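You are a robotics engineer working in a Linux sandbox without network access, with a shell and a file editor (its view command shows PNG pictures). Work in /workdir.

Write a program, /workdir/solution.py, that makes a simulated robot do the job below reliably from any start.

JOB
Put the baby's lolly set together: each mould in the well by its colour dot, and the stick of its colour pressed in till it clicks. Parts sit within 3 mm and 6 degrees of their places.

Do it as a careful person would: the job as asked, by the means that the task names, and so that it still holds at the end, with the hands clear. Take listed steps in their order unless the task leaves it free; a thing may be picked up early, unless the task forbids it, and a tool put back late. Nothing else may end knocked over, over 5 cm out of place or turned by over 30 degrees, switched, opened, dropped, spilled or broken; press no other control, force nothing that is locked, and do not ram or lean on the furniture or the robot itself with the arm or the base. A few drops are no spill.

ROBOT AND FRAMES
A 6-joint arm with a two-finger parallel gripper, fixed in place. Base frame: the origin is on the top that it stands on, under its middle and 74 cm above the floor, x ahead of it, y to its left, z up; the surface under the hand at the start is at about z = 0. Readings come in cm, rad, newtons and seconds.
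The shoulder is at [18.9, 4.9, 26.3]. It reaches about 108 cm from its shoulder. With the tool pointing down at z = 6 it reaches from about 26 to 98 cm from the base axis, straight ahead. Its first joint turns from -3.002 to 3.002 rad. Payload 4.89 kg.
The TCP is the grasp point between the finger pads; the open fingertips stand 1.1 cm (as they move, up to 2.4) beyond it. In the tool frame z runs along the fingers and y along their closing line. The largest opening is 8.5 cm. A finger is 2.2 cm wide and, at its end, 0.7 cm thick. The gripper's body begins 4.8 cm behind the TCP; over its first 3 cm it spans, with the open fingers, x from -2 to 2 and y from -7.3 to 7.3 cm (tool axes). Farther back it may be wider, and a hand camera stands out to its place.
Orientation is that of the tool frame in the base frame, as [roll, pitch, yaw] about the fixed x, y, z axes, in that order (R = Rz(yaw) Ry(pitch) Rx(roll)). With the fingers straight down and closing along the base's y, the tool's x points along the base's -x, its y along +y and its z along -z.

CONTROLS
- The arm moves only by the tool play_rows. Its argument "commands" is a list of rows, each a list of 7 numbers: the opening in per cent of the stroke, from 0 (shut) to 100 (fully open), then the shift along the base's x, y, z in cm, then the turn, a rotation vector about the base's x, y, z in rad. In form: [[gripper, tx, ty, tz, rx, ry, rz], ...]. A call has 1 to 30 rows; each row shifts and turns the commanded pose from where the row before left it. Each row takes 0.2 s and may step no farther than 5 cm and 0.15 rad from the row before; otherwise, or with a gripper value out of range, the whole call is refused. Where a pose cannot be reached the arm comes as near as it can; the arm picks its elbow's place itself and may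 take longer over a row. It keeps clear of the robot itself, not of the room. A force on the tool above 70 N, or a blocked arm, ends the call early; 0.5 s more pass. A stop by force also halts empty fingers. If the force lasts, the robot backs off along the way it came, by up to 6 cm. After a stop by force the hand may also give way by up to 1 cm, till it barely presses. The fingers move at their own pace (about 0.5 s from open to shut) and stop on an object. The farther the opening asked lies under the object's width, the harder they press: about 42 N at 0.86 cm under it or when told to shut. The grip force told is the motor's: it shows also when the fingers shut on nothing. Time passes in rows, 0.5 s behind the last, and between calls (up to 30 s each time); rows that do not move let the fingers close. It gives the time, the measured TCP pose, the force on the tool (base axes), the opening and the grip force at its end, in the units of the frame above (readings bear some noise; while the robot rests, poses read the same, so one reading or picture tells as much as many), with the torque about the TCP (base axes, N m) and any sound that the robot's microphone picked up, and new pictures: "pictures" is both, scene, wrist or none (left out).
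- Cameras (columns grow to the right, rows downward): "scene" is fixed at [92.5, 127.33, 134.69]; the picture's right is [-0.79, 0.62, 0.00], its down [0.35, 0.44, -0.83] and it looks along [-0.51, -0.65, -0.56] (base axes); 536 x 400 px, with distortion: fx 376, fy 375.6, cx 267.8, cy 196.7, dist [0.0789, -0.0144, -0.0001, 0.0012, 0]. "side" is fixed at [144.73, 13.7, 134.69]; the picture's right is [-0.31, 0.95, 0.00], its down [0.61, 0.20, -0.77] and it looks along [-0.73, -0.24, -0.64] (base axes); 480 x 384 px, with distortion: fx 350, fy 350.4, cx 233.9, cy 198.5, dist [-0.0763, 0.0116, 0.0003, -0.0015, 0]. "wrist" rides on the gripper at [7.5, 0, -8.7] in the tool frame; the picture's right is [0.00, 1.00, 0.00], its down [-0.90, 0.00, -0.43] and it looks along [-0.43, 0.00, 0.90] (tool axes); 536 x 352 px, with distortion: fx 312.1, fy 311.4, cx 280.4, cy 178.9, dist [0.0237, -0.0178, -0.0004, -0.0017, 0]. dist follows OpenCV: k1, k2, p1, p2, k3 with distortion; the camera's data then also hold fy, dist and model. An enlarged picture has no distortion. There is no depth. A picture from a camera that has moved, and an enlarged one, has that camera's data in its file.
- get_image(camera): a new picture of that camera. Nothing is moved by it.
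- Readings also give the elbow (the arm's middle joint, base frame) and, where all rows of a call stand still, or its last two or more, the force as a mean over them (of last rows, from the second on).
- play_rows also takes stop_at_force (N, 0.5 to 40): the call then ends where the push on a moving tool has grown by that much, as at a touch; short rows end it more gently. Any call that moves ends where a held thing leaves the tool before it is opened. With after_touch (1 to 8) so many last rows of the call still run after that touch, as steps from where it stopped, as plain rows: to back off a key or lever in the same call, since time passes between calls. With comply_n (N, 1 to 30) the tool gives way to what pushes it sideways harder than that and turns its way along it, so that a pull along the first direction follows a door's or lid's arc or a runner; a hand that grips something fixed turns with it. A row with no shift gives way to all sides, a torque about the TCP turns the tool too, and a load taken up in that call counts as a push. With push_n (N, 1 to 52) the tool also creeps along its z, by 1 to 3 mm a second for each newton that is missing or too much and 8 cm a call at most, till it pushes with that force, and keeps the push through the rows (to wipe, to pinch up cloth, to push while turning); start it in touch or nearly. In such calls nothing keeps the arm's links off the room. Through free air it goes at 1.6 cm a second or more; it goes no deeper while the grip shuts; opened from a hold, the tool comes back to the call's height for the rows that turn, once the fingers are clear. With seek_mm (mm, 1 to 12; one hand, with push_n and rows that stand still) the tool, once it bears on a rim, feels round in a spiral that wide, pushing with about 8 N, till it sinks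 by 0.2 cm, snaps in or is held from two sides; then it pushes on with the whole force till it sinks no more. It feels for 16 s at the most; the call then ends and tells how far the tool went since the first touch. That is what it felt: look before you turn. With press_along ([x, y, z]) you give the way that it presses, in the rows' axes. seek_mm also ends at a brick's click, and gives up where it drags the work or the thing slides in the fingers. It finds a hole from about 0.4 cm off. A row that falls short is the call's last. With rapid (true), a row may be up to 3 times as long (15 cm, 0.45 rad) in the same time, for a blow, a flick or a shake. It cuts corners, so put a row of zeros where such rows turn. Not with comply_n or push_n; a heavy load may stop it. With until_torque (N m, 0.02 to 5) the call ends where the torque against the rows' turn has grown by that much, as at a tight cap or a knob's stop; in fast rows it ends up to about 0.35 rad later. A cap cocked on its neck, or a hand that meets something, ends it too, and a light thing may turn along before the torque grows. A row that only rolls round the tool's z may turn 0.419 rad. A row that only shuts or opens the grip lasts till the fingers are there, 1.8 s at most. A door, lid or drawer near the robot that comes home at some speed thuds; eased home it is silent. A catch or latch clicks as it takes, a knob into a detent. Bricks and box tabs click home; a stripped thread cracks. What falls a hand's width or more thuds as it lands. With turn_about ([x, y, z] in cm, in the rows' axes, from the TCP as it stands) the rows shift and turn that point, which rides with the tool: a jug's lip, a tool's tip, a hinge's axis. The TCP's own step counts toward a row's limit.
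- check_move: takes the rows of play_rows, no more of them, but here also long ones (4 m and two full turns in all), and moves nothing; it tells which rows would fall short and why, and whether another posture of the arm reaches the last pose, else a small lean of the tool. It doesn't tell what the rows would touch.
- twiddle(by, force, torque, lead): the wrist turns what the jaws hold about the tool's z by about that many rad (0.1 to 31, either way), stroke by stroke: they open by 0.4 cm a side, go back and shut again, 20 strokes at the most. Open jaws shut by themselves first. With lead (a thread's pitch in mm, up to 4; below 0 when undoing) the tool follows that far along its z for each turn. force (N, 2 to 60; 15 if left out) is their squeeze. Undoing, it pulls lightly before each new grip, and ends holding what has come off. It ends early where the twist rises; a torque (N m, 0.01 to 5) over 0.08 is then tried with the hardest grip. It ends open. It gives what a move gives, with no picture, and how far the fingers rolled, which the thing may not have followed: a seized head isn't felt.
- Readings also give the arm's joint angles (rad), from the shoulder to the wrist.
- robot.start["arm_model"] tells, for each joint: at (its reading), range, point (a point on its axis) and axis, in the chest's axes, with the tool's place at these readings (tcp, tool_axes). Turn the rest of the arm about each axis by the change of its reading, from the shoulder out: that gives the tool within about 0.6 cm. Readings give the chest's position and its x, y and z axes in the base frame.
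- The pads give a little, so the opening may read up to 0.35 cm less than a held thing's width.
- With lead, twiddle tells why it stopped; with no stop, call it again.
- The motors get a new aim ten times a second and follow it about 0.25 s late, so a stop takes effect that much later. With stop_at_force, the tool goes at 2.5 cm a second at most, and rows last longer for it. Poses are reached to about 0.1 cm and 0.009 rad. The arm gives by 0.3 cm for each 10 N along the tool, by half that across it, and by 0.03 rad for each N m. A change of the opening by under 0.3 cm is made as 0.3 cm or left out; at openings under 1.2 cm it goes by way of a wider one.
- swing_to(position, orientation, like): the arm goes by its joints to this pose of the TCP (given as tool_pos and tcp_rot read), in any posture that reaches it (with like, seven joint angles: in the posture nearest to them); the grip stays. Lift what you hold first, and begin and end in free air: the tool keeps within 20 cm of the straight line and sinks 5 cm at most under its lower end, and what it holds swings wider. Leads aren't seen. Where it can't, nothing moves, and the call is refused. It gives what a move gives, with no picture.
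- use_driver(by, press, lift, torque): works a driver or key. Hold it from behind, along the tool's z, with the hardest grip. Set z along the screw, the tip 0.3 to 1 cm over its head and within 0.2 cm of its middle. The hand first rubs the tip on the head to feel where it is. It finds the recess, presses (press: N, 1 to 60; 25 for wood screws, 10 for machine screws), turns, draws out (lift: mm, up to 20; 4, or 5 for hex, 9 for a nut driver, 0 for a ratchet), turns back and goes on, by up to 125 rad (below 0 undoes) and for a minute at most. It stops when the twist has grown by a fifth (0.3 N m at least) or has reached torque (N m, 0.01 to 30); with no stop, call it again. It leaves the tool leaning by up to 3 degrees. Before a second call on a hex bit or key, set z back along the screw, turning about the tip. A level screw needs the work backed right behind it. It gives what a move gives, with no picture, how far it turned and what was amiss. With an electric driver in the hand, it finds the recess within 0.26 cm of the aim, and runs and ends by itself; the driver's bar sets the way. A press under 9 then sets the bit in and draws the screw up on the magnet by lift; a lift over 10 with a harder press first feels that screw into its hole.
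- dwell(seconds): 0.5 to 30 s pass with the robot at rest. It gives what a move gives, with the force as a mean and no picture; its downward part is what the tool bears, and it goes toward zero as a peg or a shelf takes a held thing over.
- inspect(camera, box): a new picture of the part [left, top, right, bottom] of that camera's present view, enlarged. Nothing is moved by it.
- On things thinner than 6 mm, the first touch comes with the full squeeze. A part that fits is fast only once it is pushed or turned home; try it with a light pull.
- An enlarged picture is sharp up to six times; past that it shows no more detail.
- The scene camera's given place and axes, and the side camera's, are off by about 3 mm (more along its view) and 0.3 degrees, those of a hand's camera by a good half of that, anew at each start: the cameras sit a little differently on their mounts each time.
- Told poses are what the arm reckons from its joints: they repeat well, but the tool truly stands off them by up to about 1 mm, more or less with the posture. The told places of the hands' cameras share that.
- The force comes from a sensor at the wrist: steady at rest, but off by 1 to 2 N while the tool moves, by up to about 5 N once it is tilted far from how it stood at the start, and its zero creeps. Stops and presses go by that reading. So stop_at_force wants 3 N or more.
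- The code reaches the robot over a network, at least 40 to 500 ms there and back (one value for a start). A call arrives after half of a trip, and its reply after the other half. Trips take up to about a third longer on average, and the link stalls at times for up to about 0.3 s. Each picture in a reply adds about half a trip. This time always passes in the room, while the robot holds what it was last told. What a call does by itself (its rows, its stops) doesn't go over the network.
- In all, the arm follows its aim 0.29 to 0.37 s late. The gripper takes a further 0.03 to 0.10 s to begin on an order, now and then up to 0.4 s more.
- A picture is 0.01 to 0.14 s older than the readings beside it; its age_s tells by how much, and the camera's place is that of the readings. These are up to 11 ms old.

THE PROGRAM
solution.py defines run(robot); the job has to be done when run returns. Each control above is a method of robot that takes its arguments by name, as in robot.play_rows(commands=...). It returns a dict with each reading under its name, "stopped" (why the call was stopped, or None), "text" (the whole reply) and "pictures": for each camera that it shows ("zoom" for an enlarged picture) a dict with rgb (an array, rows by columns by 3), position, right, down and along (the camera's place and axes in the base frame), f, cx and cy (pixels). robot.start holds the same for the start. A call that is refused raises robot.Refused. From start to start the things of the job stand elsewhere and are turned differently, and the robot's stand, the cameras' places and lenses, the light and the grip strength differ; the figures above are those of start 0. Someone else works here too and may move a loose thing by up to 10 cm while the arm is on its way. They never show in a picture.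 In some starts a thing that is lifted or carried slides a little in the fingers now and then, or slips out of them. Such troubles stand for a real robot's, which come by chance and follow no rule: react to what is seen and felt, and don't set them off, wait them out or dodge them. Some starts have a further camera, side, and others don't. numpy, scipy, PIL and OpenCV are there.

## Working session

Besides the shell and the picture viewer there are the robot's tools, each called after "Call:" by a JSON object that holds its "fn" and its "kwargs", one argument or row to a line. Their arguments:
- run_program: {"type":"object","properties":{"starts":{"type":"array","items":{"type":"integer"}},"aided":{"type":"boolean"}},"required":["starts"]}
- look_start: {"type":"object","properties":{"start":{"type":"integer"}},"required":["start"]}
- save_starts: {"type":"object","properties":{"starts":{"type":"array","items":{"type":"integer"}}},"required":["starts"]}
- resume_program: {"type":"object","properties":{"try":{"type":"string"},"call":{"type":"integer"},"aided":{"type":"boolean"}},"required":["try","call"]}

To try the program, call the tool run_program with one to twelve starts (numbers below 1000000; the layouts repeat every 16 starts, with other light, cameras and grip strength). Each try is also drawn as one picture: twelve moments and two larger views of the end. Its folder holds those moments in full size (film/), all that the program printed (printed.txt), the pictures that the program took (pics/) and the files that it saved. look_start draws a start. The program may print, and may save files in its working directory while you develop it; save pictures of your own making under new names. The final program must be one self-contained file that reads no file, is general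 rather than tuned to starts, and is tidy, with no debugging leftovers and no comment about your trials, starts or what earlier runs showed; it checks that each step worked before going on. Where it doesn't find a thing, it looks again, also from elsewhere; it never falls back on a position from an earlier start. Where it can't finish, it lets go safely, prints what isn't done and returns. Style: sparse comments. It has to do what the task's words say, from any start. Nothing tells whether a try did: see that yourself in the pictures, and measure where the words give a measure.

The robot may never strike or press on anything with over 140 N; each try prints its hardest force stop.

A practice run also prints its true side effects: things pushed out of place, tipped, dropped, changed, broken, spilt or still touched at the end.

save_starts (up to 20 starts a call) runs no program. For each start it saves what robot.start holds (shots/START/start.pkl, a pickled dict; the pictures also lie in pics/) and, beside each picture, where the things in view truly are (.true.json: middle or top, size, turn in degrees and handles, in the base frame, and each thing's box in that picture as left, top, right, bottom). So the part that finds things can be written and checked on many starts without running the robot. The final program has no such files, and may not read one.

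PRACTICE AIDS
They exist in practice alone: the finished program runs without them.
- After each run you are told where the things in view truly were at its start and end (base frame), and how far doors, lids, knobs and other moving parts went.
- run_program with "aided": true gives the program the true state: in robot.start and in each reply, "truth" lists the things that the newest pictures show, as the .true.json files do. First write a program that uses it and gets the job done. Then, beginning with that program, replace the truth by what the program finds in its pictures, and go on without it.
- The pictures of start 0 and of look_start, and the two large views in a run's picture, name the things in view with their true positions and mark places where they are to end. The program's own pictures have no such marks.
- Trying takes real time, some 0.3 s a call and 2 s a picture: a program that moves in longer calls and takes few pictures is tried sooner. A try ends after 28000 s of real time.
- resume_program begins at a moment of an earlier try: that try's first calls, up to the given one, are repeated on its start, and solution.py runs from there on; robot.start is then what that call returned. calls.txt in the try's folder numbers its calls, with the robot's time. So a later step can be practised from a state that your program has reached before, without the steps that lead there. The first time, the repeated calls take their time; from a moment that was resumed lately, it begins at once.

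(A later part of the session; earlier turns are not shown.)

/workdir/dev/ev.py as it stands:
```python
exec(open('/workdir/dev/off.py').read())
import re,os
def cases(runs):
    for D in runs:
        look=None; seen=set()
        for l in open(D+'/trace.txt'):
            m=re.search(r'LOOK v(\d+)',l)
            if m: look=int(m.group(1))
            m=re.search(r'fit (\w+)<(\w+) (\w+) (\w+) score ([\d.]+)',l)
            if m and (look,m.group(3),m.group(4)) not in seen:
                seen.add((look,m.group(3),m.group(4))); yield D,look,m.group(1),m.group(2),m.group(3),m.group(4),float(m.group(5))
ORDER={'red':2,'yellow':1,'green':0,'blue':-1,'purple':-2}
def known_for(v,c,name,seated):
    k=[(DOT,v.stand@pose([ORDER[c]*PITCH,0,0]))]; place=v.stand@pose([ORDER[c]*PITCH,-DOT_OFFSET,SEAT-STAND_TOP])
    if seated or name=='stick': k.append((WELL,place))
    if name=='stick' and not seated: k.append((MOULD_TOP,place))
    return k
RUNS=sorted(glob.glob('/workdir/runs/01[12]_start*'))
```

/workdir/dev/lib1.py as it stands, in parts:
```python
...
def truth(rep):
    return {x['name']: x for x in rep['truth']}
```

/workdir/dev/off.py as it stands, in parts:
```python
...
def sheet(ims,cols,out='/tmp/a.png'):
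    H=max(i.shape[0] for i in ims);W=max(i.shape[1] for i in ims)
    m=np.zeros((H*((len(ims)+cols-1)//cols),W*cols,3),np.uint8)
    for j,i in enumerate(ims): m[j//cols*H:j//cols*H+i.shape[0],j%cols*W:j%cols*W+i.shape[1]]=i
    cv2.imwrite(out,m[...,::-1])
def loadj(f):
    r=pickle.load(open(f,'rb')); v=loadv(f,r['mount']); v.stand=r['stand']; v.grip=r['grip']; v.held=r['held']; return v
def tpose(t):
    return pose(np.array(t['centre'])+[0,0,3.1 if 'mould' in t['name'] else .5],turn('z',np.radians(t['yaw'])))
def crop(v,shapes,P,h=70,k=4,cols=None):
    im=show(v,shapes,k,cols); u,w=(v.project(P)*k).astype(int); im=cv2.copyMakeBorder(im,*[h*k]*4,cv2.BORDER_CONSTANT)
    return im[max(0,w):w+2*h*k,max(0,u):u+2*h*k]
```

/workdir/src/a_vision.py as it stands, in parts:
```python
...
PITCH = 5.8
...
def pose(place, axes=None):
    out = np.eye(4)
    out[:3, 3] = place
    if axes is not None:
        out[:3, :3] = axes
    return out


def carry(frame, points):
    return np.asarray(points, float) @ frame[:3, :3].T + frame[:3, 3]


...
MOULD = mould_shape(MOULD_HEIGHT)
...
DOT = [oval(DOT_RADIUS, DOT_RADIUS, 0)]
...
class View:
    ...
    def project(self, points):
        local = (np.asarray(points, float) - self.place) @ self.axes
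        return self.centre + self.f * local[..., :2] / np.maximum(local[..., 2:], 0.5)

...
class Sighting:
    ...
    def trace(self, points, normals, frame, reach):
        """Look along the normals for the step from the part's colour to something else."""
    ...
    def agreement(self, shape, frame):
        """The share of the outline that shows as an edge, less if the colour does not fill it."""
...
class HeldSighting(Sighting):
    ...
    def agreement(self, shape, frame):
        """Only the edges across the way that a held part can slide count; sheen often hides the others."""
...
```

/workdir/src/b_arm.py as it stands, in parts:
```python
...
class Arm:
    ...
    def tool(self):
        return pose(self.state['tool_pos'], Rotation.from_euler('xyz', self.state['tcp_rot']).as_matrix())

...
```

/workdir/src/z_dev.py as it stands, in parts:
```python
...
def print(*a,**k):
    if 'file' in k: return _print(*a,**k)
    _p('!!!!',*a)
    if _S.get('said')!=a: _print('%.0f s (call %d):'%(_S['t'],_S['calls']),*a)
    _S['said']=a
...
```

```bash
cd /workdir/runs/024_start5011; awk '$1>85 && $1<100 || $1>155 && $1<236' trace.txt | cut -c1-300
```

```text
  85.2 #59 _follow<seat 18 [60.44 -15.88 7.08] F [0.4 0.0 1.1] M [0.00 0.01 0.01] w 2.64 20.5 j7 0.695 stopped in row 18: the force on the tool changed by as much as was asked; the commanded pose now lies on the row's line, as far along as the tool got
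  86.8 #60 _follow<release 3 [60.44 -15.88 7.08] F [0.3 0.6 0.4] M [-0.07 0.05 0.01] w 3.35 0.0 j7 0.695 
  88.6 #61 _follow<release 5 [60.47 -15.88 14.08] F [-0.4 0.4 0.0] M [-0.05 -0.06 -0.01] w 3.35 0.1 j7 0.695 
  88.6 #62 LOOK v018 handle<attempt drift [-0.02 0.00 0.00] bearing 110 slant 0
  88.6      fit inspect<handle red mould score 1.00 [60.46 -15.98 3.90] yaw 19.5 tilt 0.0 | err [0.06 0.02 0.00] yaw -0.5 true tilt 0 moved [0.123 0.001]
  90.9 #63 _follow<open_for 3 [60.47 -15.88 14.06] F [-0.7 0.5 -0.3] M [-0.06 -0.10 -0.02] w 2.76 0.2 j7 0.695 
  90.9 #64 check open_for<approach 10 would fall short: row 6, 7, 8, 9, 10 (row 6: the arm would meet the robot's body; short by 4.0 cm and 0.07 rad; no clear posture reaches the last pose from here; it does with the tool turned by [-0.22
  92.4 #65 _follow<open_for 3 [60.47 -15.88 14.05] F [-0.5 0.4 0.0] M [-0.05 -0.07 -0.01] w 2.16 0.0 j7 0.695 
  92.4 #66 check open_for<approach 10 would fall short: row 6, 7, 8, 9, 10 (row 6: the arm would meet the robot's body; short by 4.0 cm and 0.07 rad; no clear posture reaches the last pose from here; it does with the tool turned by [-0.22
  94.2 #67 _follow<open_for 3 [60.47 -15.88 14.05] F [-0.5 0.4 0.1] M [-0.05 -0.06 -0.01] w 2.83 0.0 j7 0.695 
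  94.2 #68 check open_for<approach 11 would fall short: row 7, 8, 9, 10, 11 (row 7: the arm would meet the robot's body; short by 7.4 cm and 0.157 rad; no clear posture reaches the last pose from here; it does with the tool turned by [-0.
  96.0 #69 _follow<open_for 3 [60.47 -15.88 14.05] F [-0.3 0.3 -0.1] M [-0.02 -0.04 -0.01] w 2.16 0.0 j7 0.695 
  96.0 #70 check open_for<approach 11 would fall short: row 7, 8, 9, 10, 11 (row 7: the arm would meet the robot's body; short by 7.4 cm and 0.157 rad; no clear posture reaches the last pose from here; it does with the tool turned by [-0.
  97.8 #71 _follow<open_for 3 [60.47 -15.88 14.04] F [-0.5 0.6 -0.1] M [-0.08 -0.06 -0.02] w 2.83 0.1 j7 0.695 
  97.8 #72 check open_for<approach 12 would fall short: row 7, 8, 9, 10, 11, 12 (row 7: the arm would meet the robot's body; short by 2.8 cm and 0.052 rad; no clear posture reaches the last pose from here; it does with the tool turned by 
 155.3 #115 _follow<pick 11 [72.40 -15.13 11.31] F [0.6 0.4 -0.6] M [-0.05 0.08 0.01] w 4.32 0.1 j7 0.939 
 155.3 #116 LOOK v026 pick<handle drift [0.02 -0.03 0.02] bearing 102 slant 0
 155.3      fit remeasure<pick yellow mould score 0.69 [72.35 -14.99 3.50] yaw 12.2 tilt 0.1 | err [0.05 0.01 -0.00] yaw 0.2 true tilt 0 moved [0.234 0.007]
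 155.3      fit remeasure<pick yellow mould score 0.86 [72.41 -15.34 3.26] yaw 12.6 tilt 4.3 | err [0.11 -0.34 -0.24] yaw 0.6 true tilt 0 moved [0.037 0.076]
 158.4 #117 _follow<pick 10 [72.38 -15.07 6.74] F [0.6 0.2 0.8] M [-0.01 0.10 0.00] w 4.32 0.2 j7 0.953 
 158.4 #118 LOOK v027 pick<handle drift [0.01 0.00 -0.01] bearing 102 slant 4
 158.4      fit remeasure<pick yellow mould score 0.84 [72.44 -15.45 3.25] yaw 12.3 tilt 4.4 | err [0.14 -0.45 -0.25] yaw 0.3 true tilt 0 moved [0.115 0.005]
 159.8 #119 _follow<pick 1 [72.40 -15.19 6.78] F [1.1 0.2 0.2] M [-0.01 0.17 -0.01] w 4.32 0.1 j7 0.951 
 165.9 #120 _follow<clasp 3 [72.40 -15.19 6.78] F [1.0 0.5 0.4] M [-0.05 0.16 -0.01] w 2.64 4.0 j7 0.951 
 167.6 #121 _follow<clasp 3 [72.40 -15.19 6.78] F [0.9 0.3 0.3] M [-0.04 0.13 -0.01] w 2.64 21.3 j7 0.951 
 170.2 #122 _follow<handle 9 [72.42 -15.19 19.25] F [0.5 0.7 -0.4] M [-0.08 0.07 -0.01] w 2.64 21.2 j7 0.953 
 172.5 #124 _follow<travel 7 [54.54 -16.25 19.25] F [-0.7 0.6 -1.2] M [-0.06 -0.10 -0.02] w 2.64 21.4 j7 0.609 
 172.5 #125 LOOK v028 see_stand<deliver drift [0.00 0.04 0.01] bearing 110 slant 6
 172.5    SLID yellow mould [-0.00 -0.00 3.50] -> [0.47 0.02 3.21] true tilt 10 thought 6
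 172.5      stand True 5 [49.38 -19.13 3.60] 19.46 shift [-0.001 -0.003 -0.000] mount [0.16 0.16 0.31]
 174.6 #128 _follow<travel 3 [55.10 -17.99 19.14] F [-0.2 0.1 0.3] M [-0.01 -0.03 0.00] w 2.64 20.7 j7 0.627 
 174.6 #129 LOOK v029 take_stock<hover drift [-0.01 -0.03 0.03] bearing 109 slant 0
 174.6      stand True 5 [49.38 -19.11 3.60] 19.45 shift [0.002 0.020 -0.000] mount [0.16 0.16 0.31]
 174.6      fit take_stock<hover yellow mould score 1.00 [54.99 -17.53 15.78] yaw 18.8 tilt 4.4 | err [0.09 0.07 -0.12] yaw -0.2 true tilt 4 slide [0.23 0.06 -0.13 0.01 0.07 0.01]
 179.0 #130 _follow<seat 16 [55.11 -18.17 11.44] F [0.9 0.2 -0.3] M [-0.02 0.12 0.00] w 2.64 21.3 j7 0.625 
 179.0 #131 LOOK v030 take_stock<seat drift [-0.02 -0.01 -0.05] bearing 110 slant 4
 179.0      stand True 4 [49.37 -19.14 3.60] 19.44 shift [-0.006 -0.034 -0.000] mount [0.16 0.16 0.31]
 179.0      fit take_stock<seat yellow mould score 0.84 [55.50 -18.77 7.45] yaw 19.1 tilt 5.7 | err [0.50 -0.77 -0.75] yaw -0.9 true tilt 0 slide [-0.57 0.01 0.66 -0.03 -0.10 0.02]
 180.6 #132 _follow<seat 2 [54.98 -17.73 11.75] F [0.1 0.7 -0.5] M [-0.08 0.00 -0.01] w 2.64 21.5 j7 0.607 
 183.2 #133 _follow<seat 18 [55.00 -17.73 9.82] F [0.7 0.5 0.9] M [-0.07 0.10 0.02] w 2.64 20.8 j7 0.606 stopped in row 10: the force on the tool changed by as much as was asked; the commanded pose now lies on the row's line, as far along as the tool got
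 183.2 !!!! yellow mould: the mould did not go into its well
 185.4 #134 _follow<withdraw 7 [54.98 -17.69 19.66] F [-0.2 -0.1 -0.2] M [0.03 -0.02 -0.02] w 2.64 21.1 j7 0.606 
 186.5 #135 _follow<handle 1 [54.98 -17.68 19.63] F [-0.4 0.2 0.0] M [-0.02 -0.06 -0.01] w 2.64 20.9 j7 0.606 
 188.0 #137 _follow<travel 3 [54.45 -16.30 19.81] F [0.9 0.8 -0.4] M [-0.10 0.11 0.00] w 2.64 20.7 j7 0.613 
 188.0 #138 LOOK v031 see_stand<deliver drift [-0.06 0.02 0.02] bearing 110 slant 6
 188.0      stand True 5 [49.38 -19.11 3.60] 19.44 shift [0.005 0.030 -0.000] mount [0.16 0.16 0.31]
 190.1 #141 _follow<travel 3 [54.97 -17.68 19.72] F [0.4 0.7 -0.5] M [-0.08 0.05 0.00] w 2.64 21.3 j7 0.606 
 190.1 #142 LOOK v032 take_stock<hover drift [0.02 -0.01 0.06] bearing 111 slant 2
 190.1      stand True 5 [49.38 -19.13 3.60] 19.46 shift [0.002 -0.013 0.000] mount [0.16 0.16 0.31]
 190.1      fit take_stock<hover yellow mould score 0.78 [55.09 -17.77 15.76] yaw 18.7 tilt 1.3 | err [0.39 -0.57 -0.74] yaw -2.3 true tilt 6 slide [0.13 -0.02 -0.08 -0.01 0.02 0.01]
 194.5 #143 _follow<seat 16 [54.97 -17.68 12.13] F [0.3 0.3 0.1] M [-0.03 0.05 0.01] w 2.64 21.1 j7 0.606 
 194.5 #144 LOOK v033 take_stock<seat drift [0.02 -0.00 -0.01] bearing 111 slant 2
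 194.5      stand True 4 [49.40 -19.12 3.60] 19.45 shift [0.014 0.010 -0.000] mount [0.16 0.16 0.31]
 194.5      fit take_stock<seat yellow mould score 0.81 [55.11 -17.86 8.11] yaw 19.0 tilt 0.8 | err [0.41 -0.66 -0.79] yaw -2.0 true tilt 6 slide [0.05 -0.01 -0.01 -0.00 0.01 0.01]
 196.0 #145 _follow<seat 2 [54.94 -17.66 11.70] F [-0.1 0.7 -0.3] M [-0.07 -0.02 0.02] w 2.64 21.0 j7 0.606 
 198.7 #146 _follow<seat 18 [54.91 -17.66 9.84] F [0.5 0.5 1.3] M [-0.09 0.05 0.02] w 2.64 21.2 j7 0.606 stopped in row 10: the force on the tool changed by as much as was asked; the commanded pose now lies on the row's line, as far along as the tool got
 198.7 !!!! yellow mould: the mould did not go into its well
 200.9 #147 _follow<withdraw 7 [54.97 -17.72 19.66] F [0.1 0.8 -0.5] M [-0.10 0.01 -0.01] w 2.64 20.8 j7 0.606 
 201.9 #148 _follow<handle 1 [54.96 -17.71 19.62] F [0.0 0.7 -0.9] M [-0.08 0.00 -0.01] w 2.64 20.9 j7 0.606 
 203.4 #150 _follow<travel 3 [54.55 -16.26 19.79] F [0.4 0.1 -0.2] M [0.01 0.04 -0.01] w 2.64 20.9 j7 0.614 
 203.4 #151 LOOK v034 see_stand<deliver drift [-0.00 0.03 0.01] bearing 110 slant 6
 203.4      stand True 5 [49.41 -19.10 3.60] 19.46 shift [0.009 0.013 0.000] mount [0.16 0.16 0.31]
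 205.5 #154 _follow<travel 3 [54.97 -17.71 19.70] F [0.1 0.8 0.0] M [-0.10 0.02 -0.01] w 2.64 21.1 j7 0.609 
 205.5 #155 LOOK v035 take_stock<hover drift [-0.00 -0.04 0.04] bearing 111 slant 1
 205.5      stand True 5 [49.39 -19.12 3.60] 19.46 shift [-0.020 -0.017 -0.000] mount [0.16 0.16 0.31]
 205.5      fit take_stock<hover yellow mould score 0.77 [55.15 -17.89 15.71] yaw 18.6 tilt 0.9 | err [0.45 -0.59 -0.79] yaw -2.4 true tilt 5 slide [0.08 -0.00 -0.04 -0.02 0.01 0.01]
 210.0 #156 _follow<seat 16 [54.96 -17.70 12.09] F [1.3 1.1 0.0] M [-0.13 0.20 0.02] w 2.64 21.1 j7 0.609 
 210.0 #157 LOOK v036 take_stock<seat drift [0.01 -0.03 -0.05] bearing 111 slant 1
 210.0      stand True 4 [49.37 -19.11 3.60] 19.43 shift [-0.013 0.013 -0.000] mount [0.16 0.16 0.31]
 210.0      fit take_stock<seat yellow mould score 0.79 [55.11 -17.92 8.09] yaw 19.0 tilt 0.4 | err [0.41 -0.62 -0.81] yaw -2.0 true tilt 5 slide [0.05 -0.01 -0.04 -0.00 0.01 0.01]
 211.6 #158 _follow<seat 2 [54.97 -17.72 11.68] F [-0.3 0.3 0.4] M [-0.02 -0.06 0.01] w 2.64 21.0 j7 0.609 
 214.3 #159 _follow<seat 18 [54.97 -17.71 9.80] F [-0.3 0.3 0.4] M [-0.01 0.01 0.00] w 2.64 20.6 j7 0.609 stopped in row 10: the force on the tool changed by as much as was asked; the commanded pose now lies on the row's line, as far along as the tool got
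 214.3 !!!! yellow mould: the mould did not go into its well
 216.5 #160 _follow<withdraw 7 [54.96 -17.65 19.70] F [0.7 0.7 -0.5] M [-0.06 0.10 0.00] w 2.64 21.2 j7 0.609 
 219.1 #163 _follow<travel 7 [44.52 -5.48 19.61] F [0.0 0.4 -0.5] M [-0.04 0.00 0.00] w 2.64 21.3 j7 0.716 
 219.1 #164 LOOK v037 take_stock<hover drift [0.00 0.04 -0.02] bearing 111 slant 2
 219.1      stand False 0 [49.37 -19.11 3.60] 19.43 shift [0.000 0.000 0.000] mount [0.16 0.16 0.31]
 219.1      fit take_stock<hover yellow mould score 1.00 [44.37 -5.01 16.26] yaw 19.5 tilt 5.9 | err [0.07 -0.01 -0.14] yaw -1.5 true tilt 6 slide [0.51 -0.00 -0.66 0.02 0.10 -0.00]
 221.2 #167 _follow<travel 3 [44.61 -5.90 19.06] F [0.9 0.4 -0.4] M [-0.03 0.12 -0.01] w 2.64 21.3 j7 0.738 
 221.2 #168 LOOK v038 take_stock<hover drift [-0.04 0.06 0.06] bearing 111 slant 4
 221.2      stand False 2 [49.37 -19.11 3.60] 19.43 shift [0.000 0.000 0.000] mount [0.16 0.16 0.31]
 221.2      fit take_stock<hover yellow mould score 1.00 [44.63 -5.72 15.67] yaw 19.5 tilt 0.4 | err [0.13 -0.02 -0.13] yaw -1.5 true tilt 0 slide [-0.01 -0.02 0.02 0.00 0.00 -0.00]
 222.5 #169 _follow<park 1 [44.65 -5.87 18.96] F [0.0 0.4 0.2] M [-0.04 0.00 0.00] w 2.64 21.2 j7 0.744 
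 229.3 #170 _follow<lower 30 [44.65 -5.95 7.34] F [1.4 0.6 -0.3] M [-0.07 0.20 -0.01] w 2.64 21.3 j7 0.742 
 230.9 #171 _follow<lower 3 [44.60 -5.93 6.32] F [0.1 0.6 -0.3] M [-0.06 0.00 0.00] w 2.64 20.8 j7 0.742 stopped in row 3: the force on the tool changed by as much as was asked; the commanded pose now lies on the row's line, as far along as the tool got
 232.6 #172 _follow<release 3 [44.60 -5.93 6.32] F [0.0 0.4 0.1] M [-0.03 0.00 0.00] w 3.35 0.0 j7 0.742 
 234.4 #173 _follow<release 5 [44.43 -5.44 13.28] F [0.5 0.8 -0.4] M [-0.10 0.07 -0.01] w 3.35 0.0 j7 0.752 
```

```bash
cd /workdir/runs/024_start5009; awk '$1>205 && $1<236' trace.txt | cut -c1-230; echo; awk '$1>118 && $1<135' trace.txt | cut -c1-230; echo;  awk '$1>505 && $1<545' trace.txt | cut -c1-330
```

```text
 205.2 #163 _follow<press 2 [45.72 13.49 10.25] F [-0.5 -0.8 5.3] M [-0.04 -0.19 0.03] w 1.22 18.5 j7 0.866 heard: snap
 206.1 #164 _follow<press 1 [45.71 13.50 10.27] F [-0.9 -0.1 0.6] M [-0.01 -0.12 0.01] w 1.22 18.9 j7 0.864 
 207.5 #165 _follow<release 3 [45.71 13.50 10.26] F [-0.7 -0.1 -0.1] M [0.00 -0.09 0.00] w 1.94 0.0 j7 0.864 
 209.2 #166 _follow<release 5 [42.86 15.88 16.19] F [-0.8 -0.4 -0.3] M [0.02 -0.14 0.00] w 1.94 0.1 j7 0.96 
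 209.2 #167 LOOK v037 handle<attempt drift [0.02 0.03 0.00] bearing 141 slant 32
 209.2      fit inspect<handle yellow stick score 1.00 [46.16 13.19 6.49] yaw 50.3 tilt 0.0 | err [0.06 -0.01 -0.01] yaw -0.7 true tilt 1 moved [0.097 0.001]
 211.0 #168 _follow<open_for 3 [42.87 15.87 16.16] F [-0.9 -0.6 -0.2] M [0.04 -0.14 0.01] w 4.33 0.2 j7 0.96 
 214.1 #172 _follow<approach 11 [70.13 33.34 16.61] F [-0.2 0.0 -0.9] M [0.01 -0.05 0.01] w 4.33 0.0 j7 1.222 
 214.1 APPROACH green mould homes w 2.7 lean 0 calls 5 cpu 0.2
 214.1 #173 LOOK v038 pick<handle drift [-0.03 0.00 0.02] bearing 127 slant 0
 214.1      fit remeasure<pick green mould score 0.99 [70.36 33.21 3.32] yaw 37.8 tilt 0.0 | err [0.06 -0.09 -0.18] yaw 0.8 true tilt 0 moved [0.337 0.019]
 217.1 #174 _follow<pick 11 [70.42 33.21 11.29] F [-0.6 -0.7 -0.1] M [0.09 -0.09 0.01] w 4.33 0.0 j7 1.203 
 217.1 #175 LOOK v039 pick<handle drift [0.04 0.00 -0.02] bearing 128 slant 0
 217.1      fit remeasure<pick green mould score 1.00 [70.37 33.30 3.49] yaw 37.8 tilt 0.0 | err [0.07 0.00 -0.01] yaw 0.8 true tilt 0 moved [0.193 0.001]
 219.7 #176 _follow<pick 9 [70.37 33.27 6.96] F [-0.1 -0.3 -0.3] M [0.06 -0.01 0.02] w 4.33 0.1 j7 1.204 
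 219.7 #177 LOOK v040 pick<handle drift [-0.00 -0.02 -0.02] bearing 128 slant 0
 219.7      fit remeasure<pick green mould score 1.00 [70.33 33.33 3.53] yaw 37.3 tilt 0.1 | err [0.03 0.03 0.03] yaw 0.3 true tilt 0 moved [0.063 0.009]
 220.7 #178 _follow<pick 1 [70.35 33.29 7.06] F [-0.4 0.2 -0.5] M [-0.01 -0.06 0.01] w 4.33 0.1 j7 1.204 
 222.4 #179 _follow<clasp 3 [70.35 33.29 7.07] F [-0.3 -0.2 -0.4] M [0.03 -0.05 0.01] w 2.62 18.6 j7 1.211 
 224.8 #180 _follow<handle 9 [70.36 33.28 19.19] F [-0.5 -0.5 -1.1] M [0.08 -0.08 -0.01] w 2.62 18.2 j7 1.213 
 228.0 #182 _follow<travel 12 [41.09 9.74 19.24] F [0.2 0.3 -0.5] M [-0.02 0.03 0.00] w 2.62 18.6 j7 0.546 
 228.0 #183 LOOK v041 see_stand<deliver drift [-0.03 0.00 0.00] bearing 140 slant 6
 228.0      stand True 5 [41.86 9.15 3.60] 50.37 shift [0.008 0.014 -0.000] mount [0.21 -0.01 0.08]
 229.7 #186 _follow<travel 3 [42.47 8.69 19.12] F [-0.9 0.0 -0.5] M [0.00 -0.14 -0.01] w 2.62 18.9 j7 0.564 
 229.7 #187 LOOK v042 take_stock<hover drift [-0.00 0.04 0.01] bearing 140 slant 0
 229.7      stand True 5 [41.84 9.15 3.60] 50.35 shift [-0.014 0.003 -0.000] mount [0.21 -0.01 0.08]
 229.7      fit take_stock<hover green mould score 1.00 [42.51 8.71 15.48] yaw 49.4 tilt 0.7 | err [0.01 0.01 -0.02] yaw -0.6 true tilt 1 slide [0.02 0.05 0.14 -0.00 -0.01 0.02]
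 233.8 #188 _follow<seat 16 [42.47 8.64 11.65] F [-0.4 0.0 -0.8] M [0.03 -0.04 0.01] w 2.62 18.8 j7 0.557 
 233.8 #189 LOOK v043 take_stock<seat drift [0.01 -0.00 0.05] bearing 140 slant 0
 233.8      stand True 5 [41.87 9.16 3.60] 50.36 shift [0.024 0.010 0.000] mount [0.21 -0.01 0.08]
 233.8      fit take_stock<seat green mould score 1.00 [42.58 8.66 7.90] yaw 49.3 tilt 0.8 | err [0.08 -0.04 -0.20] yaw -0.7 true tilt 0 slide [-0.06 0.04 0.25 -0.01 -0.00 0.02]
 234.8 #190 _follow<seat 1 [42.49 8.62 11.41] F [-0.4 0.3 -0.9] M [-0.04 -0.07 0.02] w 2.62 18.5 j7 0.543 

 118.8 #93 _follow<press 1 [49.56 17.89 10.28] F [-0.1 -0.3 0.5] M [0.01 -0.05 0.00] w 1.22 18.1 j7 0.935 
 120.3 #94 _follow<release 3 [49.56 17.89 10.28] F [-0.4 -0.4 0.2] M [0.06 -0.04 0.02] w 1.94 0.0 j7 0.934 
 121.9 #95 _follow<release 5 [47.19 19.74 16.62] F [-0.6 -0.6 -0.4] M [0.05 -0.09 0.00] w 1.94 0.0 j7 0.998 
 121.9 #96 LOOK v024 handle<attempt drift [-0.02 -0.03 0.01] bearing 140 slant 25
 121.9      fit inspect<handle red stick score 1.00 [49.93 17.61 6.50] yaw 50.1 tilt 0.0 | err [0.03 -0.09 -0.00] yaw 0.1 true tilt 0 moved [0.070 0.005]
 123.8 #97 _follow<open_for 3 [47.20 19.74 16.60] F [-0.5 -0.6 -0.5] M [0.05 -0.09 0.00] w 4.33 0.1 j7 0.998 
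 126.1 #101 _follow<approach 7 [61.52 26.72 16.60] F [0.0 -0.3 -0.2] M [0.04 -0.02 0.00] w 4.33 0.1 j7 1.276 
 126.1 APPROACH yellow mould homes w 2.7 lean 0 calls 5 cpu 0.3
 126.1 #102 LOOK v025 pick<handle drift [0.06 -0.00 0.00] bearing 120 slant 0
 126.1      fit remeasure<pick yellow mould score 1.00 [61.62 26.59 3.40] yaw -142.0 tilt 0.1 | err [0.02 -0.01 -0.10] yaw 1.0 true tilt 0 moved [0.389 0.142]
 129.2 #103 _follow<pick 11 [61.62 26.54 11.37] F [0.5 -0.4 -0.2] M [0.06 0.06 0.01] w 4.33 0.0 j7 1.138 
 129.2 #104 LOOK v026 pick<handle drift [-0.00 -0.03 -0.02] bearing 128 slant 0
 129.2      fit remeasure<pick yellow mould score 1.00 [61.61 26.66 3.53] yaw -142.7 tilt 0.1 | err [0.01 0.06 0.03] yaw 0.3 true tilt 0 moved [0.144 0.012]
 131.8 #105 _follow<pick 9 [61.63 26.65 7.05] F [0.0 -0.3 -0.1] M [0.03 -0.01 0.01] w 4.33 0.1 j7 1.145 
 131.8 #106 LOOK v027 pick<handle drift [0.01 -0.00 0.01] bearing 127 slant 0
 131.8      fit remeasure<pick yellow mould score 0.99 [61.57 26.68 3.56] yaw -143.0 tilt 0.1 | err [-0.03 0.08 0.06] yaw 0.0 true tilt 0 moved [0.059 0.005]
 132.8 #107 _follow<pick 1 [61.64 26.64 7.05] F [0.3 0.1 0.0] M [-0.01 0.03 0.00] w 4.33 0.1 j7 1.15 
 134.4 #108 _follow<clasp 3 [61.51 26.67 7.05] F [-0.1 -0.2 -0.2] M [0.05 -0.03 0.01] w 2.62 19.3 j7 1.15 

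 505.6 #407 _follow<release 5 [38.87 4.42 14.43] F [0.0 -0.2 -1.3] M [0.04 0.01 -0.02] w 3.34 0.1 j7 0.41 stops so far: 5, the hardest at 138 N
 505.6 #408 LOOK v079 handle<attempt drift [0.02 0.00 -0.03] bearing 140 slant 0
 505.6      fit inspect<handle blue mould score 1.00 [38.89 4.44 3.90] yaw 49.8 tilt 0.0 | err [-0.01 0.04 0.00] yaw -1.2 true tilt 0 moved [0.037 0.010]
 507.3 #409 _follow<open_for 3 [38.87 4.42 14.45] F [0.1 0.0 -1.3] M [0.01 0.01 -0.02] w 2.77 0.1 j7 0.41 stops so far: 5, the hardest at 138 N
 507.3 #410 check open_for<approach 9 would fall short: row 8, 9 (row 8: the arm would meet the robot's body; short by 4.5 cm and 0.0 rad; no clear posture reaches the last pose from here; it does with the tool turned by [0.105, 0.14, -0.
 508.8 #411 _follow<open_for 3 [38.87 4.42 14.45] F [0.0 -0.3 -1.1] M [0.06 0.00 -0.03] w 2.09 0.0 j7 0.41 stops so far: 5, the hardest at 138 N
 508.8 #412 check open_for<approach 9 would fall short: row 8, 9 (row 8: the arm would meet the robot's body; short by 4.5 cm and 0.0 rad; no clear posture reaches the last pose from here; it does with the tool turned by [0.105, 0.14, -0.
 510.4 #413 _follow<open_for 3 [38.87 4.42 14.45] F [0.2 -0.1 -1.2] M [0.03 0.03 -0.02] w 2.77 0.2 j7 0.41 stops so far: 5, the hardest at 138 N
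 510.4 #414 check open_for<approach 17 would fall short: row 10, 11, 12, 13, 14, 15, 16, 17 (row 10: the arm would meet the robot's body; short by 2.3 cm and 0.052 rad; no clear posture reaches the last pose from here; it does with the too
 511.7 #415 _follow<open_for 3 [38.87 4.42 14.45] F [0.1 -0.2 -1.1] M [0.03 0.00 -0.03] w 2.09 0.0 j7 0.41 stops so far: 5, the hardest at 138 N
 511.7 #416 check open_for<approach 17 would fall short: row 10, 11, 12, 13, 14, 15, 16, 17 (row 10: the arm would meet the robot's body; short by 2.3 cm and 0.052 rad; no clear posture reaches the last pose from here; it does with the too
 513.2 #417 _follow<open_for 3 [38.87 4.42 14.45] F [0.1 -0.2 -1.2] M [0.04 0.00 -0.03] w 4.14 0.0 j7 0.41 stops so far: 5, the hardest at 138 N
 513.2 #419 check landing<approach 9 would fall short: row 7, 8, 9 (row 7: the arm would meet the robot's body; short by 0.6 cm and 0.0 rad; no clear posture reaches the last pose from here; it does with the tool turned by [-0.157, -0.17
 519.6 #422 _follow<approach 27 [21.81 -13.77 18.34] F [0.2 0.0 -1.0] M [0.08 0.06 0.01] w 4.14 0.0 j7 2.717 stops so far: 5, the hardest at 138 N
 519.6 APPROACH blue stick homes w 2.6 lean 25 calls 14 cpu 0.2
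 519.6 #423 LOOK v080 pick<handle drift [0.00 -0.01 -0.01] bearing -40 slant 25
 519.6      fit remeasure<pick blue stick score 1.00 [17.94 -10.87 5.00] yaw 137.7 tilt 0.1 | err [-0.06 0.13 -0.10] yaw -0.3 true tilt 0 moved [0.537 0.045]
 522.8 #424 _follow<pick 12 [19.73 -12.45 12.93] F [0.4 -0.2 0.0] M [0.05 0.04 0.04] w 4.14 0.0 j7 2.695 stops so far: 5, the hardest at 138 N
 522.8 #425 LOOK v081 pick<handle drift [0.02 0.02 0.01] bearing -42 slant 25
 522.8      fit remeasure<pick blue stick score 1.00 [17.92 -10.84 5.00] yaw 137.4 tilt 0.1 | err [-0.08 0.16 -0.10] yaw -0.6 true tilt 0 moved [0.037 0.006]
 525.6 #426 _follow<pick 10 [18.41 -11.37 9.29] F [0.7 -0.1 -0.2] M [0.05 0.08 0.06] w 4.14 0.0 j7 2.665 out of reach, approached as far as the arm can: row 10 (row 10: the arm would meet the robot's body; short by 0.5 cm and 0.0 rad) | stops so far: 5, the hardest at 138 N
 525.6 !!!! blue stick: the arm was stopped
 526.9 #427 _follow<withdraw 3 [19.49 -12.24 12.24] F [-0.4 0.3 -0.9] M [0.00 -0.03 0.00] w 4.14 0.1 j7 2.695 stops so far: 5, the hardest at 138 N
 528.0 #428 _follow<withdraw 2 [19.44 -12.33 15.02] F [0.5 0.0 -0.6] M [0.06 0.09 0.03] w 4.14 0.1 j7 2.691 stops so far: 5, the hardest at 138 N
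 529.6 #429 _follow<open_for 3 [19.43 -12.32 15.00] F [0.5 0.0 -0.4] M [0.05 0.09 0.04] w 2.77 0.1 j7 2.691 stops so far: 5, the hardest at 138 N
 529.6 #430 check open_for<approach 9 would fall short: row 8, 9 (row 8: the arm would meet the robot's body; short by 4.2 cm and 0.0 rad; no clear posture reaches the last pose from here; it does with the tool turned by [0.122, 0.122, -0
 531.1 #431 _follow<open_for 3 [19.43 -12.32 15.00] F [0.3 -0.1 -0.5] M [0.08 0.06 0.02] w 2.09 0.0 j7 2.691 stops so far: 5, the hardest at 138 N
 531.1 #432 check open_for<approach 9 would fall short: row 8, 9 (row 8: the arm would meet the robot's body; short by 4.2 cm and 0.0 rad; no clear posture reaches the last pose from here; it does with the tool turned by [0.122, 0.122, -0
 532.7 #433 _follow<open_for 3 [19.43 -12.32 15.00] F [0.4 0.0 -0.4] M [0.05 0.07 0.02] w 2.77 0.0 j7 2.691 stops so far: 5, the hardest at 138 N
 534.2 #434 _follow<open_for 3 [19.43 -12.32 15.00] F [0.2 0.1 -0.6] M [0.05 0.06 0.03] w 2.09 0.0 j7 2.691 stops so far: 5, the hardest at 138 N
 535.8 #435 _follow<open_for 3 [19.43 -12.32 15.00] F [0.3 -0.2 -0.5] M [0.07 0.07 0.02] w 4.14 0.1 j7 2.691 stops so far: 5, the hardest at 138 N
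 535.8 #436 check open_for<approach 6 would fall short: row 5, 6 (row 5: the arm would meet the robot's body; short by 1.0 cm and 0.0 rad; another posture of the arm reaches the last pose)
 537.4 #437 _follow<open_for 3 [19.43 -12.32 15.00] F [0.2 -0.2 -0.3] M [0.07 0.04 0.00] w 3.5 0.1 j7 2.691 stops so far: 5, the hardest at 138 N
 537.4 #438 check open_for<approach 6 would fall short: row 6 (row 6: the arm would meet the robot's body; short by 7.1 cm and 0.0 rad; another posture of the arm reaches the last pose)
 538.7 #439 _follow<open_for 3 [19.43 -12.32 15.00] F [0.3 -0.2 -0.7] M [0.08 0.07 0.01] w 2.77 0.2 j7 2.691 stops so far: 5, the hardest at 138 N
 538.7 #440 check open_for<approach 9 would fall short: row 8, 9 (row 8: the arm would meet the robot's body; short by 1.8 cm and 0.0 rad; another posture of the arm reaches the last pose)
 540.2 #441 _follow<open_for 3 [19.44 -12.32 15.00] F [0.5 -0.2 -0.7] M [0.08 0.10 0.02] w 2.05 0.1 j7 2.691 stops so far: 5, the hardest at 138 N
 540.2 #442 check open_for<approach 9 would fall short: row 8, 9 (row 8: the arm would meet the robot's body; short by 1.8 cm and 0.0 rad; another posture of the arm reaches the last pose)
 541.8 #443 _follow<open_for 3 [19.43 -12.32 15.00] F [0.5 -0.3 -0.5] M [0.09 0.09 0.02] w 2.77 0.0 j7 2.691 stops so far: 5, the hardest at 138 N
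 543.4 #444 _follow<open_for 3 [19.43 -12.32 15.00] F [0.4 -0.2 -0.5] M [0.09 0.07 0.01] w 2.05 0.1 j7 2.691 stops so far: 5, the hardest at 138 N
```

```bash
cd /workdir; ls runs/*/trace.txt | wc -l; cat > dev/press.py <<'EOF'
import re,glob,numpy as np,sys
rows=[]
for f in sorted(glob.glob('runs/0[12]*/trace.txt')):
    if int(f[5:8])<14: continue
    seq=[]
    for l in open(f):
        m=re.search(r'<press \d+ \[(.*?)\] F \[(.*?)\] M \[(.*?)\]',l) or re.search(r' press<\w+ \d+ \[(.*?)\] F \[(.*?)\] M \[(.*?)\]',l)
        if m: seq.append((np.array(m[1].split(),float),np.array(m[2].split(),float),'heard' in l,'limit' in l))
        elif seq and ' #' in l:
            rows.append((f,seq)); seq=[]
print(len(rows))
out=[]
for f,seq in rows:
    k=[i for i,s in enumerate(seq) if s[2]]
    if not k: print('no click',f,len(seq)); continue
    k=k[0]; F0=np.median([s[1] for s in seq[:4]],0); z=seq[-1][0][2]
    pre=seq[:k]
    if not pre: continue
    loaded=[s for s in pre if s[1][2]-F0[2]>4]
    out.append((max([s[0][2]-z for s in loaded],default=0),max(s[1][2]-F0[2] for s in pre),max(np.linalg.norm((s[1]-F0)[:2]) for s in pre),len(loaded),f))
A=np.array([o[:4] for o in out])
for i,n in enumerate(('height under load','max push','max lateral','n')): print(n,np.percentile(A[:,i],[0,5,25,50,75,95,99,100]).round(2))
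for o in sorted(out,key=lambda o:-o[0])[:8]: print(np.round(o[:4],2),o[4])
for o in sorted(out,key=lambda o:-o[1])[:8]: print(np.round(o[:4],2),o[4])
EOF
python3 dev/press.py; grep -c MOVED runs/0[12]*/trace.txt | grep -v ':0'
```

```text
66
402
no click runs/014_start10/trace.txt 1
no click runs/014_start10/trace.txt 1
no click runs/014_start10/trace.txt 1
no click runs/014_start10/trace.txt 1
no click runs/014_start10/trace.txt 1
no click runs/014_start11/trace.txt 1
no click runs/014_start11/trace.txt 1
no click runs/014_start11/trace.txt 1
no click runs/014_start11/trace.txt 1
no click runs/014_start11/trace.txt 1
no click runs/014_start12/trace.txt 1
no click runs/014_start12/trace.txt 1
no click runs/014_start12/trace.txt 1
no click runs/014_start12/trace.txt 1
no click runs/014_start13/trace.txt 1
no click runs/014_start13/trace.txt 1
no click runs/014_start13/trace.txt 1
no click runs/014_start13/trace.txt 1
no click runs/014_start13/trace.txt 1
no click runs/014_start14/trace.txt 1
no click runs/014_start14/trace.txt 1
no click runs/014_start14/trace.txt 1
no click runs/014_start14/trace.txt 1
no click runs/014_start14/trace.txt 1
no click runs/014_start15/trace.txt 1
no click runs/014_start15/trace.txt 1
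no click runs/014_start15/trace.txt 1
no click runs/014_start15/trace.txt 1
no click runs/014_start15/trace.txt 1
no click runs/014_start17/trace.txt 1
no click runs/014_start17/trace.txt 1
no click runs/014_start17/trace.txt 1
no click runs/014_start17/trace.txt 1
no click runs/014_start17/trace.txt 1
no click runs/014_start25/trace.txt 1
no click runs/014_start25/trace.txt 1
no click runs/014_start25/trace.txt 1
no click runs/014_start25/trace.txt 22
no click runs/014_start25/trace.txt 1
no click runs/014_start25/trace.txt 1
no click runs/014_start5/trace.txt 1
no click runs/014_start5/trace.txt 1
no click runs/014_start5/trace.txt 1
no click runs/014_start5/trace.txt 1
no click runs/014_start5/trace.txt 1
no click runs/014_start6/trace.txt 1
no click runs/014_start6/trace.txt 1
no click runs/014_start6/trace.txt 1
no click runs/014_start6/trace.txt 1
no click runs/014_start6/trace.txt 1
no click runs/014_start7/trace.txt 1
no click runs/014_start7/trace.txt 1
no click runs/014_start7/trace.txt 1
no click runs/014_start7/trace.txt 1
no click runs/014_start7/trace.txt 1
no click runs/014_start8/trace.txt 1
no click runs/014_start8/trace.txt 1
no click runs/014_start8/trace.txt 1
no click runs/014_start8/trace.txt 1
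no click runs/014_start8/trace.txt 1
no click runs/015_start1001/trace.txt 1
no click runs/015_start1001/trace.txt 1
no click runs/015_start1001/trace.txt 1
no click runs/015_start1001/trace.txt 1
no click runs/015_start1001/trace.txt 1
no click runs/015_start100154/trace.txt 1
no click runs/015_start100154/trace.txt 1
no click runs/015_start100154/trace.txt 1
no click runs/015_start100154/trace.txt 1
no click runs/015_start100154/trace.txt 1
no click runs/015_start110171/trace.txt 1
no click runs/015_start110171/trace.txt 1
no click runs/015_start110171/trace.txt 1
no click runs/015_start110171/trace.txt 1
no click runs/015_start110171/trace.txt 1
no click runs/015_start120188/trace.txt 1
no click runs/015_start120188/trace.txt 1
no click runs/015_start120188/trace.txt 1
no click runs/015_start120188/trace.txt 1
no click runs/015_start120188/trace.txt 1
no click runs/015_start2018/trace.txt 1
no click runs/015_start2018/trace.txt 1
no click runs/015_start2018/trace.txt 1
no click runs/015_start2018/trace.txt 1
no click runs/015_start2018/trace.txt 1
no click runs/015_start3035/trace.txt 1
no click runs/015_start3035/trace.txt 1
no click runs/015_start3035/trace.txt 1
no click runs/015_start3035/trace.txt 1
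no click runs/015_start4052/trace.txt 1
no click runs/015_start4052/trace.txt 1
no click runs/015_start4052/trace.txt 1
no click runs/015_start4052/trace.txt 1
no click runs/015_start4052/trace.txt 1
no click runs/015_start50069/trace.txt 1
no click runs/015_start50069/trace.txt 1
no click runs/015_start50069/trace.txt 1
no click runs/015_start50069/trace.txt 1
no click runs/015_start50069/trace.txt 1
no click runs/015_start60086/trace.txt 1
no click runs/015_start60086/trace.txt 1
no click runs/015_start60086/trace.txt 1
no click runs/015_start60086/trace.txt 1
no click runs/015_start60086/trace.txt 1
no click runs/015_start70103/trace.txt 1
no click runs/015_start70103/trace.txt 1
no click runs/015_start70103/trace.txt 1
no click runs/015_start70103/trace.txt 1
no click runs/015_start70103/trace.txt 1
no click runs/015_start80120/trace.txt 1
no click runs/015_start80120/trace.txt 1
no click runs/015_start80120/trace.txt 1
no click runs/015_start80120/trace.txt 1
no click runs/015_start80120/trace.txt 1
no click runs/015_start900137/trace.txt 1
no click runs/015_start900137/trace.txt 1
no click runs/015_start900137/trace.txt 1
no click runs/015_start900137/trace.txt 6
no click runs/015_start900137/trace.txt 1
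no click runs/015_start900137/trace.txt 1
no click runs/016_start1/trace.txt 19
no click runs/016_start1/trace.txt 19
no click runs/024_start5009/trace.txt 13
no click runs/024_start5009/trace.txt 9
no click runs/024_start5009/trace.txt 9
no click runs/024_start5009/trace.txt 9
no click runs/024_start5009/trace.txt 9
no click runs/024_start5009/trace.txt 8
no click runs/024_start5009/trace.txt 9
no click runs/024_start5009/trace.txt 8
no click runs/024_start5009/trace.txt 9
no click runs/024_start5009/trace.txt 9
no click runs/024_start5009/trace.txt 8
no click runs/024_start5009/trace.txt 8
no click runs/024_start5009/trace.txt 8
no click runs/024_start5009/trace.txt 8
no click runs/024_start5009/trace.txt 9
no click runs/024_start5009/trace.txt 8
no click runs/024_start5009/trace.txt 8
no click runs/024_start5009/trace.txt 8
height under load [0.   0.   0.   0.   0.16 0.37 1.16 1.79]
max push [ 0.1   0.65  1.1   1.45  4.74  6.64  7.91 14.45]
max lateral [0.34 0.47 0.7  0.89 1.17 1.65 2.4  3.13]
n [0. 0. 0. 0. 1. 2. 4. 5.]
[1.79 5.75 1.04 2.  ] runs/017_start2012/trace.txt
[1.69 6.25 1.03 2.  ] runs/016_start2/trace.txt
[1.37 5.95 1.23 5.  ] runs/017_start2005/trace.txt
[1.03 5.45 0.7  4.  ] runs/015_start60086/trace.txt
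[0.81 6.35 1.17 4.  ] runs/024_start5009/trace.txt
[0.71 7.   1.53 4.  ] runs/022_start4004/trace.txt
[ 0.59 14.45  2.26  3.  ] runs/020_start3/trace.txt
[ 0.56 13.7   2.7   2.  ] runs/017_start2013/trace.txt
[ 0.59 14.45  2.26  3.  ] runs/020_start3/trace.txt
[ 0.56 13.7   2.7   2.  ] runs/017_start2013/trace.txt
[0.32 8.4  1.15 2.  ] runs/021_start7/trace.txt
[0.25 7.6  0.89 1.  ] runs/017_start2004/trace.txt
[0.31 7.5  1.16 2.  ] runs/022_start4009/trace.txt
[0.2  7.25 1.07 1.  ] runs/022_start4005/trace.txt
[0.2  7.   0.93 1.  ] runs/020_start2/trace.txt
[0.71 7.   1.53 4.  ] runs/022_start4004/trace.txt
runs/010_start0/trace.txt:124
runs/012_start3/trace.txt:2
runs/014_start17/trace.txt:1
runs/016_start0/trace.txt:1
runs/020_start0/trace.txt:1
runs/021_start2001/trace.txt:13
runs/021_start5/trace.txt:1
runs/021_start6/trace.txt:9
runs/021_start7/trace.txt:3
runs/021_start9/trace.txt:1
runs/024_start5009/trace.txt:3
```

```bash
cd /workdir; cat dev/off.py | head -60; cat dev/held.py | head -60
```

```text
import sys,pickle,glob,time; sys.path.insert(0,'/workdir/src')
for _f in sorted(glob.glob('/workdir/src/[a-y]_*.py')): exec(compile(open(_f).read(),_f,'exec'))
np.set_printoptions(precision=2,suppress=True,linewidth=200)
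def toolpose(a): return pose(a['tool_pos'],Rotation.from_euler('xyz',a['tcp_rot']).as_matrix())
def loadv(f,mount=np.zeros(6)):
    r=pickle.load(open(f,'rb')); p=r['pictures']; p=p.get('zoom') or p['wrist']
    v=View(p,toolpose(r['arm']),r['arm']['grip_width'],mount); v.truth={t['name']:t for t in r.get('truth',[])}; return v
PAL={'red':(255,0,0),'yellow':(255,255,0),'green':(0,255,0),'blue':(0,120,255),'purple':(255,0,255)}
def show(v,shapes=(),k=1.5,cols=None):
    im=cv2.resize(v.rgb,None,fx=k,fy=k)
    cs,_=cv2.findContours(v.fingers,cv2.RETR_EXTERNAL,cv2.CHAIN_APPROX_SIMPLE); cv2.drawContours(im,[np.int32(c*k) for c in cs],-1,(255,128,0),1)
    for shape,T in shapes:
        for q in shape: cv2.polylines(im,[cv2.convexHull(np.int32(((v.project(carry(T,q))+.5)*k-.5)*8))],True,(255,255,255),1,cv2.LINE_AA,3)
    for c in cols or []:
        for shape,T in shapes[:1]:
            m=Sighting(v,c,getattr(v,'known',())).marks(shape,T,.2)
            for q,w in zip(m.pixels,m.weights): cv2.circle(im,tuple(int(x) for x in (q+.5)*k),2,(0,255,255) if w>0 else (255,0,255),-1)
    return im
def sheet(ims,cols,out='/tmp/a.png'):
    H=max(i.shape[0] for i in ims);W=max(i.shape[1] for i in ims)
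    m=np.zeros((H*((len(ims)+cols-1)//cols),W*cols,3),np.uint8)
    for j,i in enumerate(ims): m[j//cols*H:j//cols*H+i.shape[0],j%cols*W:j%cols*W+i.shape[1]]=i
    cv2.imwrite(out,m[...,::-1])
def loadj(f):
    r=pickle.load(open(f,'rb')); v=loadv(f,r['mount']); v.stand=r['stand']; v.grip=r['grip']; v.held=r['held']; return v
def tpose(t):
    return pose(np.array(t['centre'])+[0,0,3.1 if 'mould' in t['name'] else .5],turn('z',np.radians(t['yaw'])))
def crop(v,shapes,P,h=70,k=4,cols=None):
    im=show(v,shapes,k,cols); u,w=(v.project(P)*k).astype(int); im=cv2.copyMakeBorder(im,*[h*k]*4,cv2.BORDER_CONSTANT)
    return im[max(0,w):w+2*h*k,max(0,u):u+2*h*k]
exec(open('/workdir/dev/ev.py').read())
def held_cases(pattern='01[1234]'):
    for D in sorted(glob.glob(f'/workdir/runs/{pattern}_start*')):
        first=None; looks={n for _,n,what,*_ in cases([D]) if what=='check_grip'}
        for f in sorted(glob.glob(D+'/v*.pkl')):
            r=pickle.load(open(f,'rb'))
            if r['grip'] is None: first=None; continue
            if first is None or first[0]!=r['held']: first=(r['held'],r['grip'])
            if int(f[-7:-4]) not in looks: continue
            c,k=r['held'].split(); t=next((t for t in r.get('truth') or [] if t['name']==f'{c} lolly {k}'),None)
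            yield f,c,k,first[1],t
```

```bash
cd /workdir; cat > /tmp/y.py <<'EOF'
exec(open('/workdir/dev/off.py').read())
D='/workdir/runs/024_start5011/'
ims=[];ims2=[]
for n in (26,27,29,30):
    v=loadj(D+'v%03d.pkl'%n); t=v.truth['yellow lolly mould']
    T=tpose(t)
    if n==29: T=v.tool@loadj(D+'v030.pkl').grip
    P=carry(T,[0,0,-2.5])
    v.known=[(DOT,v.stand@pose([PITCH,0,0]))]
    ims.append(crop(v,[(MOULD,T)],P,h=100,k=2,cols=['yellow']))
    rgb=v.rgb.copy(); v.rgb=np.uint8(np.dstack([v.maps['yellow']*120]*3)*.7+rgb*.3)
    ims2.append(crop(v,[],P,h=100,k=2)); v.rgb=rgb
    S=(HeldSighting if n>27 else Sighting)(v,'yellow',v.known); print(n,S.agreement(MOULD,T))
    for q in ([0,1.9,-1],[0,1.8,-3],[0,1.8,-5],[0,-1.9,-1],[0,-1.8,-3],[0,-1.8,-5]):
        u=np.int32(v.project(carry(T,q))); c=rgb[u[1],u[0]]; print('  ',q,c,cv2.cvtColor(np.float32(c[None,None])/255,cv2.COLOR_RGB2HSV)[0,0])
sheet(ims+ims2,4)
EOF
python3 /tmp/y.py
```

```text
26 0.7571428571428571
   [0, 1.9, -1] [104  91  19] [50.82  0.82  0.41]
   [0, 1.8, -3] [81 69  8] [50.14  0.9   0.32]
   [0, 1.8, -5] [53 46  7] [50.87  0.87  0.21]
   [0, -1.9, -1] [203 193  93] [54.55  0.54  0.8 ]
   [0, -1.8, -3] [197 189  98] [55.15  0.5   0.77]
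   [0, -1.8, -5] [172 166  96] [55.26  0.44  0.67]
27 0.5538461538461539
   [0, 1.9, -1] [102  89  18] [50.71  0.82  0.4 ]
   [0, 1.8, -3] [77 66 11] [50.    0.86  0.3 ]
   [0, 1.8, -5] [171 159  73] [52.65  0.57  0.67]
   [0, -1.9, -1] [187 177  62] [55.2   0.67  0.73]
   [0, -1.8, -3] [188 177  70] [54.41  0.63  0.74]
   [0, -1.8, -5] [171 162  78] [54.19  0.54  0.67]
29 0.9963622080243714
   [0, 1.9, -1] [188 176  56] [54.55  0.7   0.74]
   [0, 1.8, -3] [186 177  63] [55.61  0.66  0.73]
   [0, 1.8, -5] [191 182  75] [55.34  0.61  0.75]
   [0, -1.9, -1] [69 58  8] [49.18  0.88  0.27]
   [0, -1.8, -3] [49 40  4] [48.    0.92  0.19]
   [0, -1.8, -5] [95 87 24] [53.24  0.75  0.37]
30 0.844671428946799
   [0, 1.9, -1] [66 56  5] [50.16  0.92  0.26]
   [0, 1.8, -3] [62 53  7] [50.18  0.89  0.24]
   [0, 1.8, -5] [40 35  2] [52.11  0.95  0.16]
   [0, -1.9, -1] [207 195  72] [54.67  0.65  0.81]
   [0, -1.8, -3] [211 199  82] [54.42  0.61  0.83]
   [0, -1.8, -5] [206 195  90] [54.31  0.56  0.81]
```

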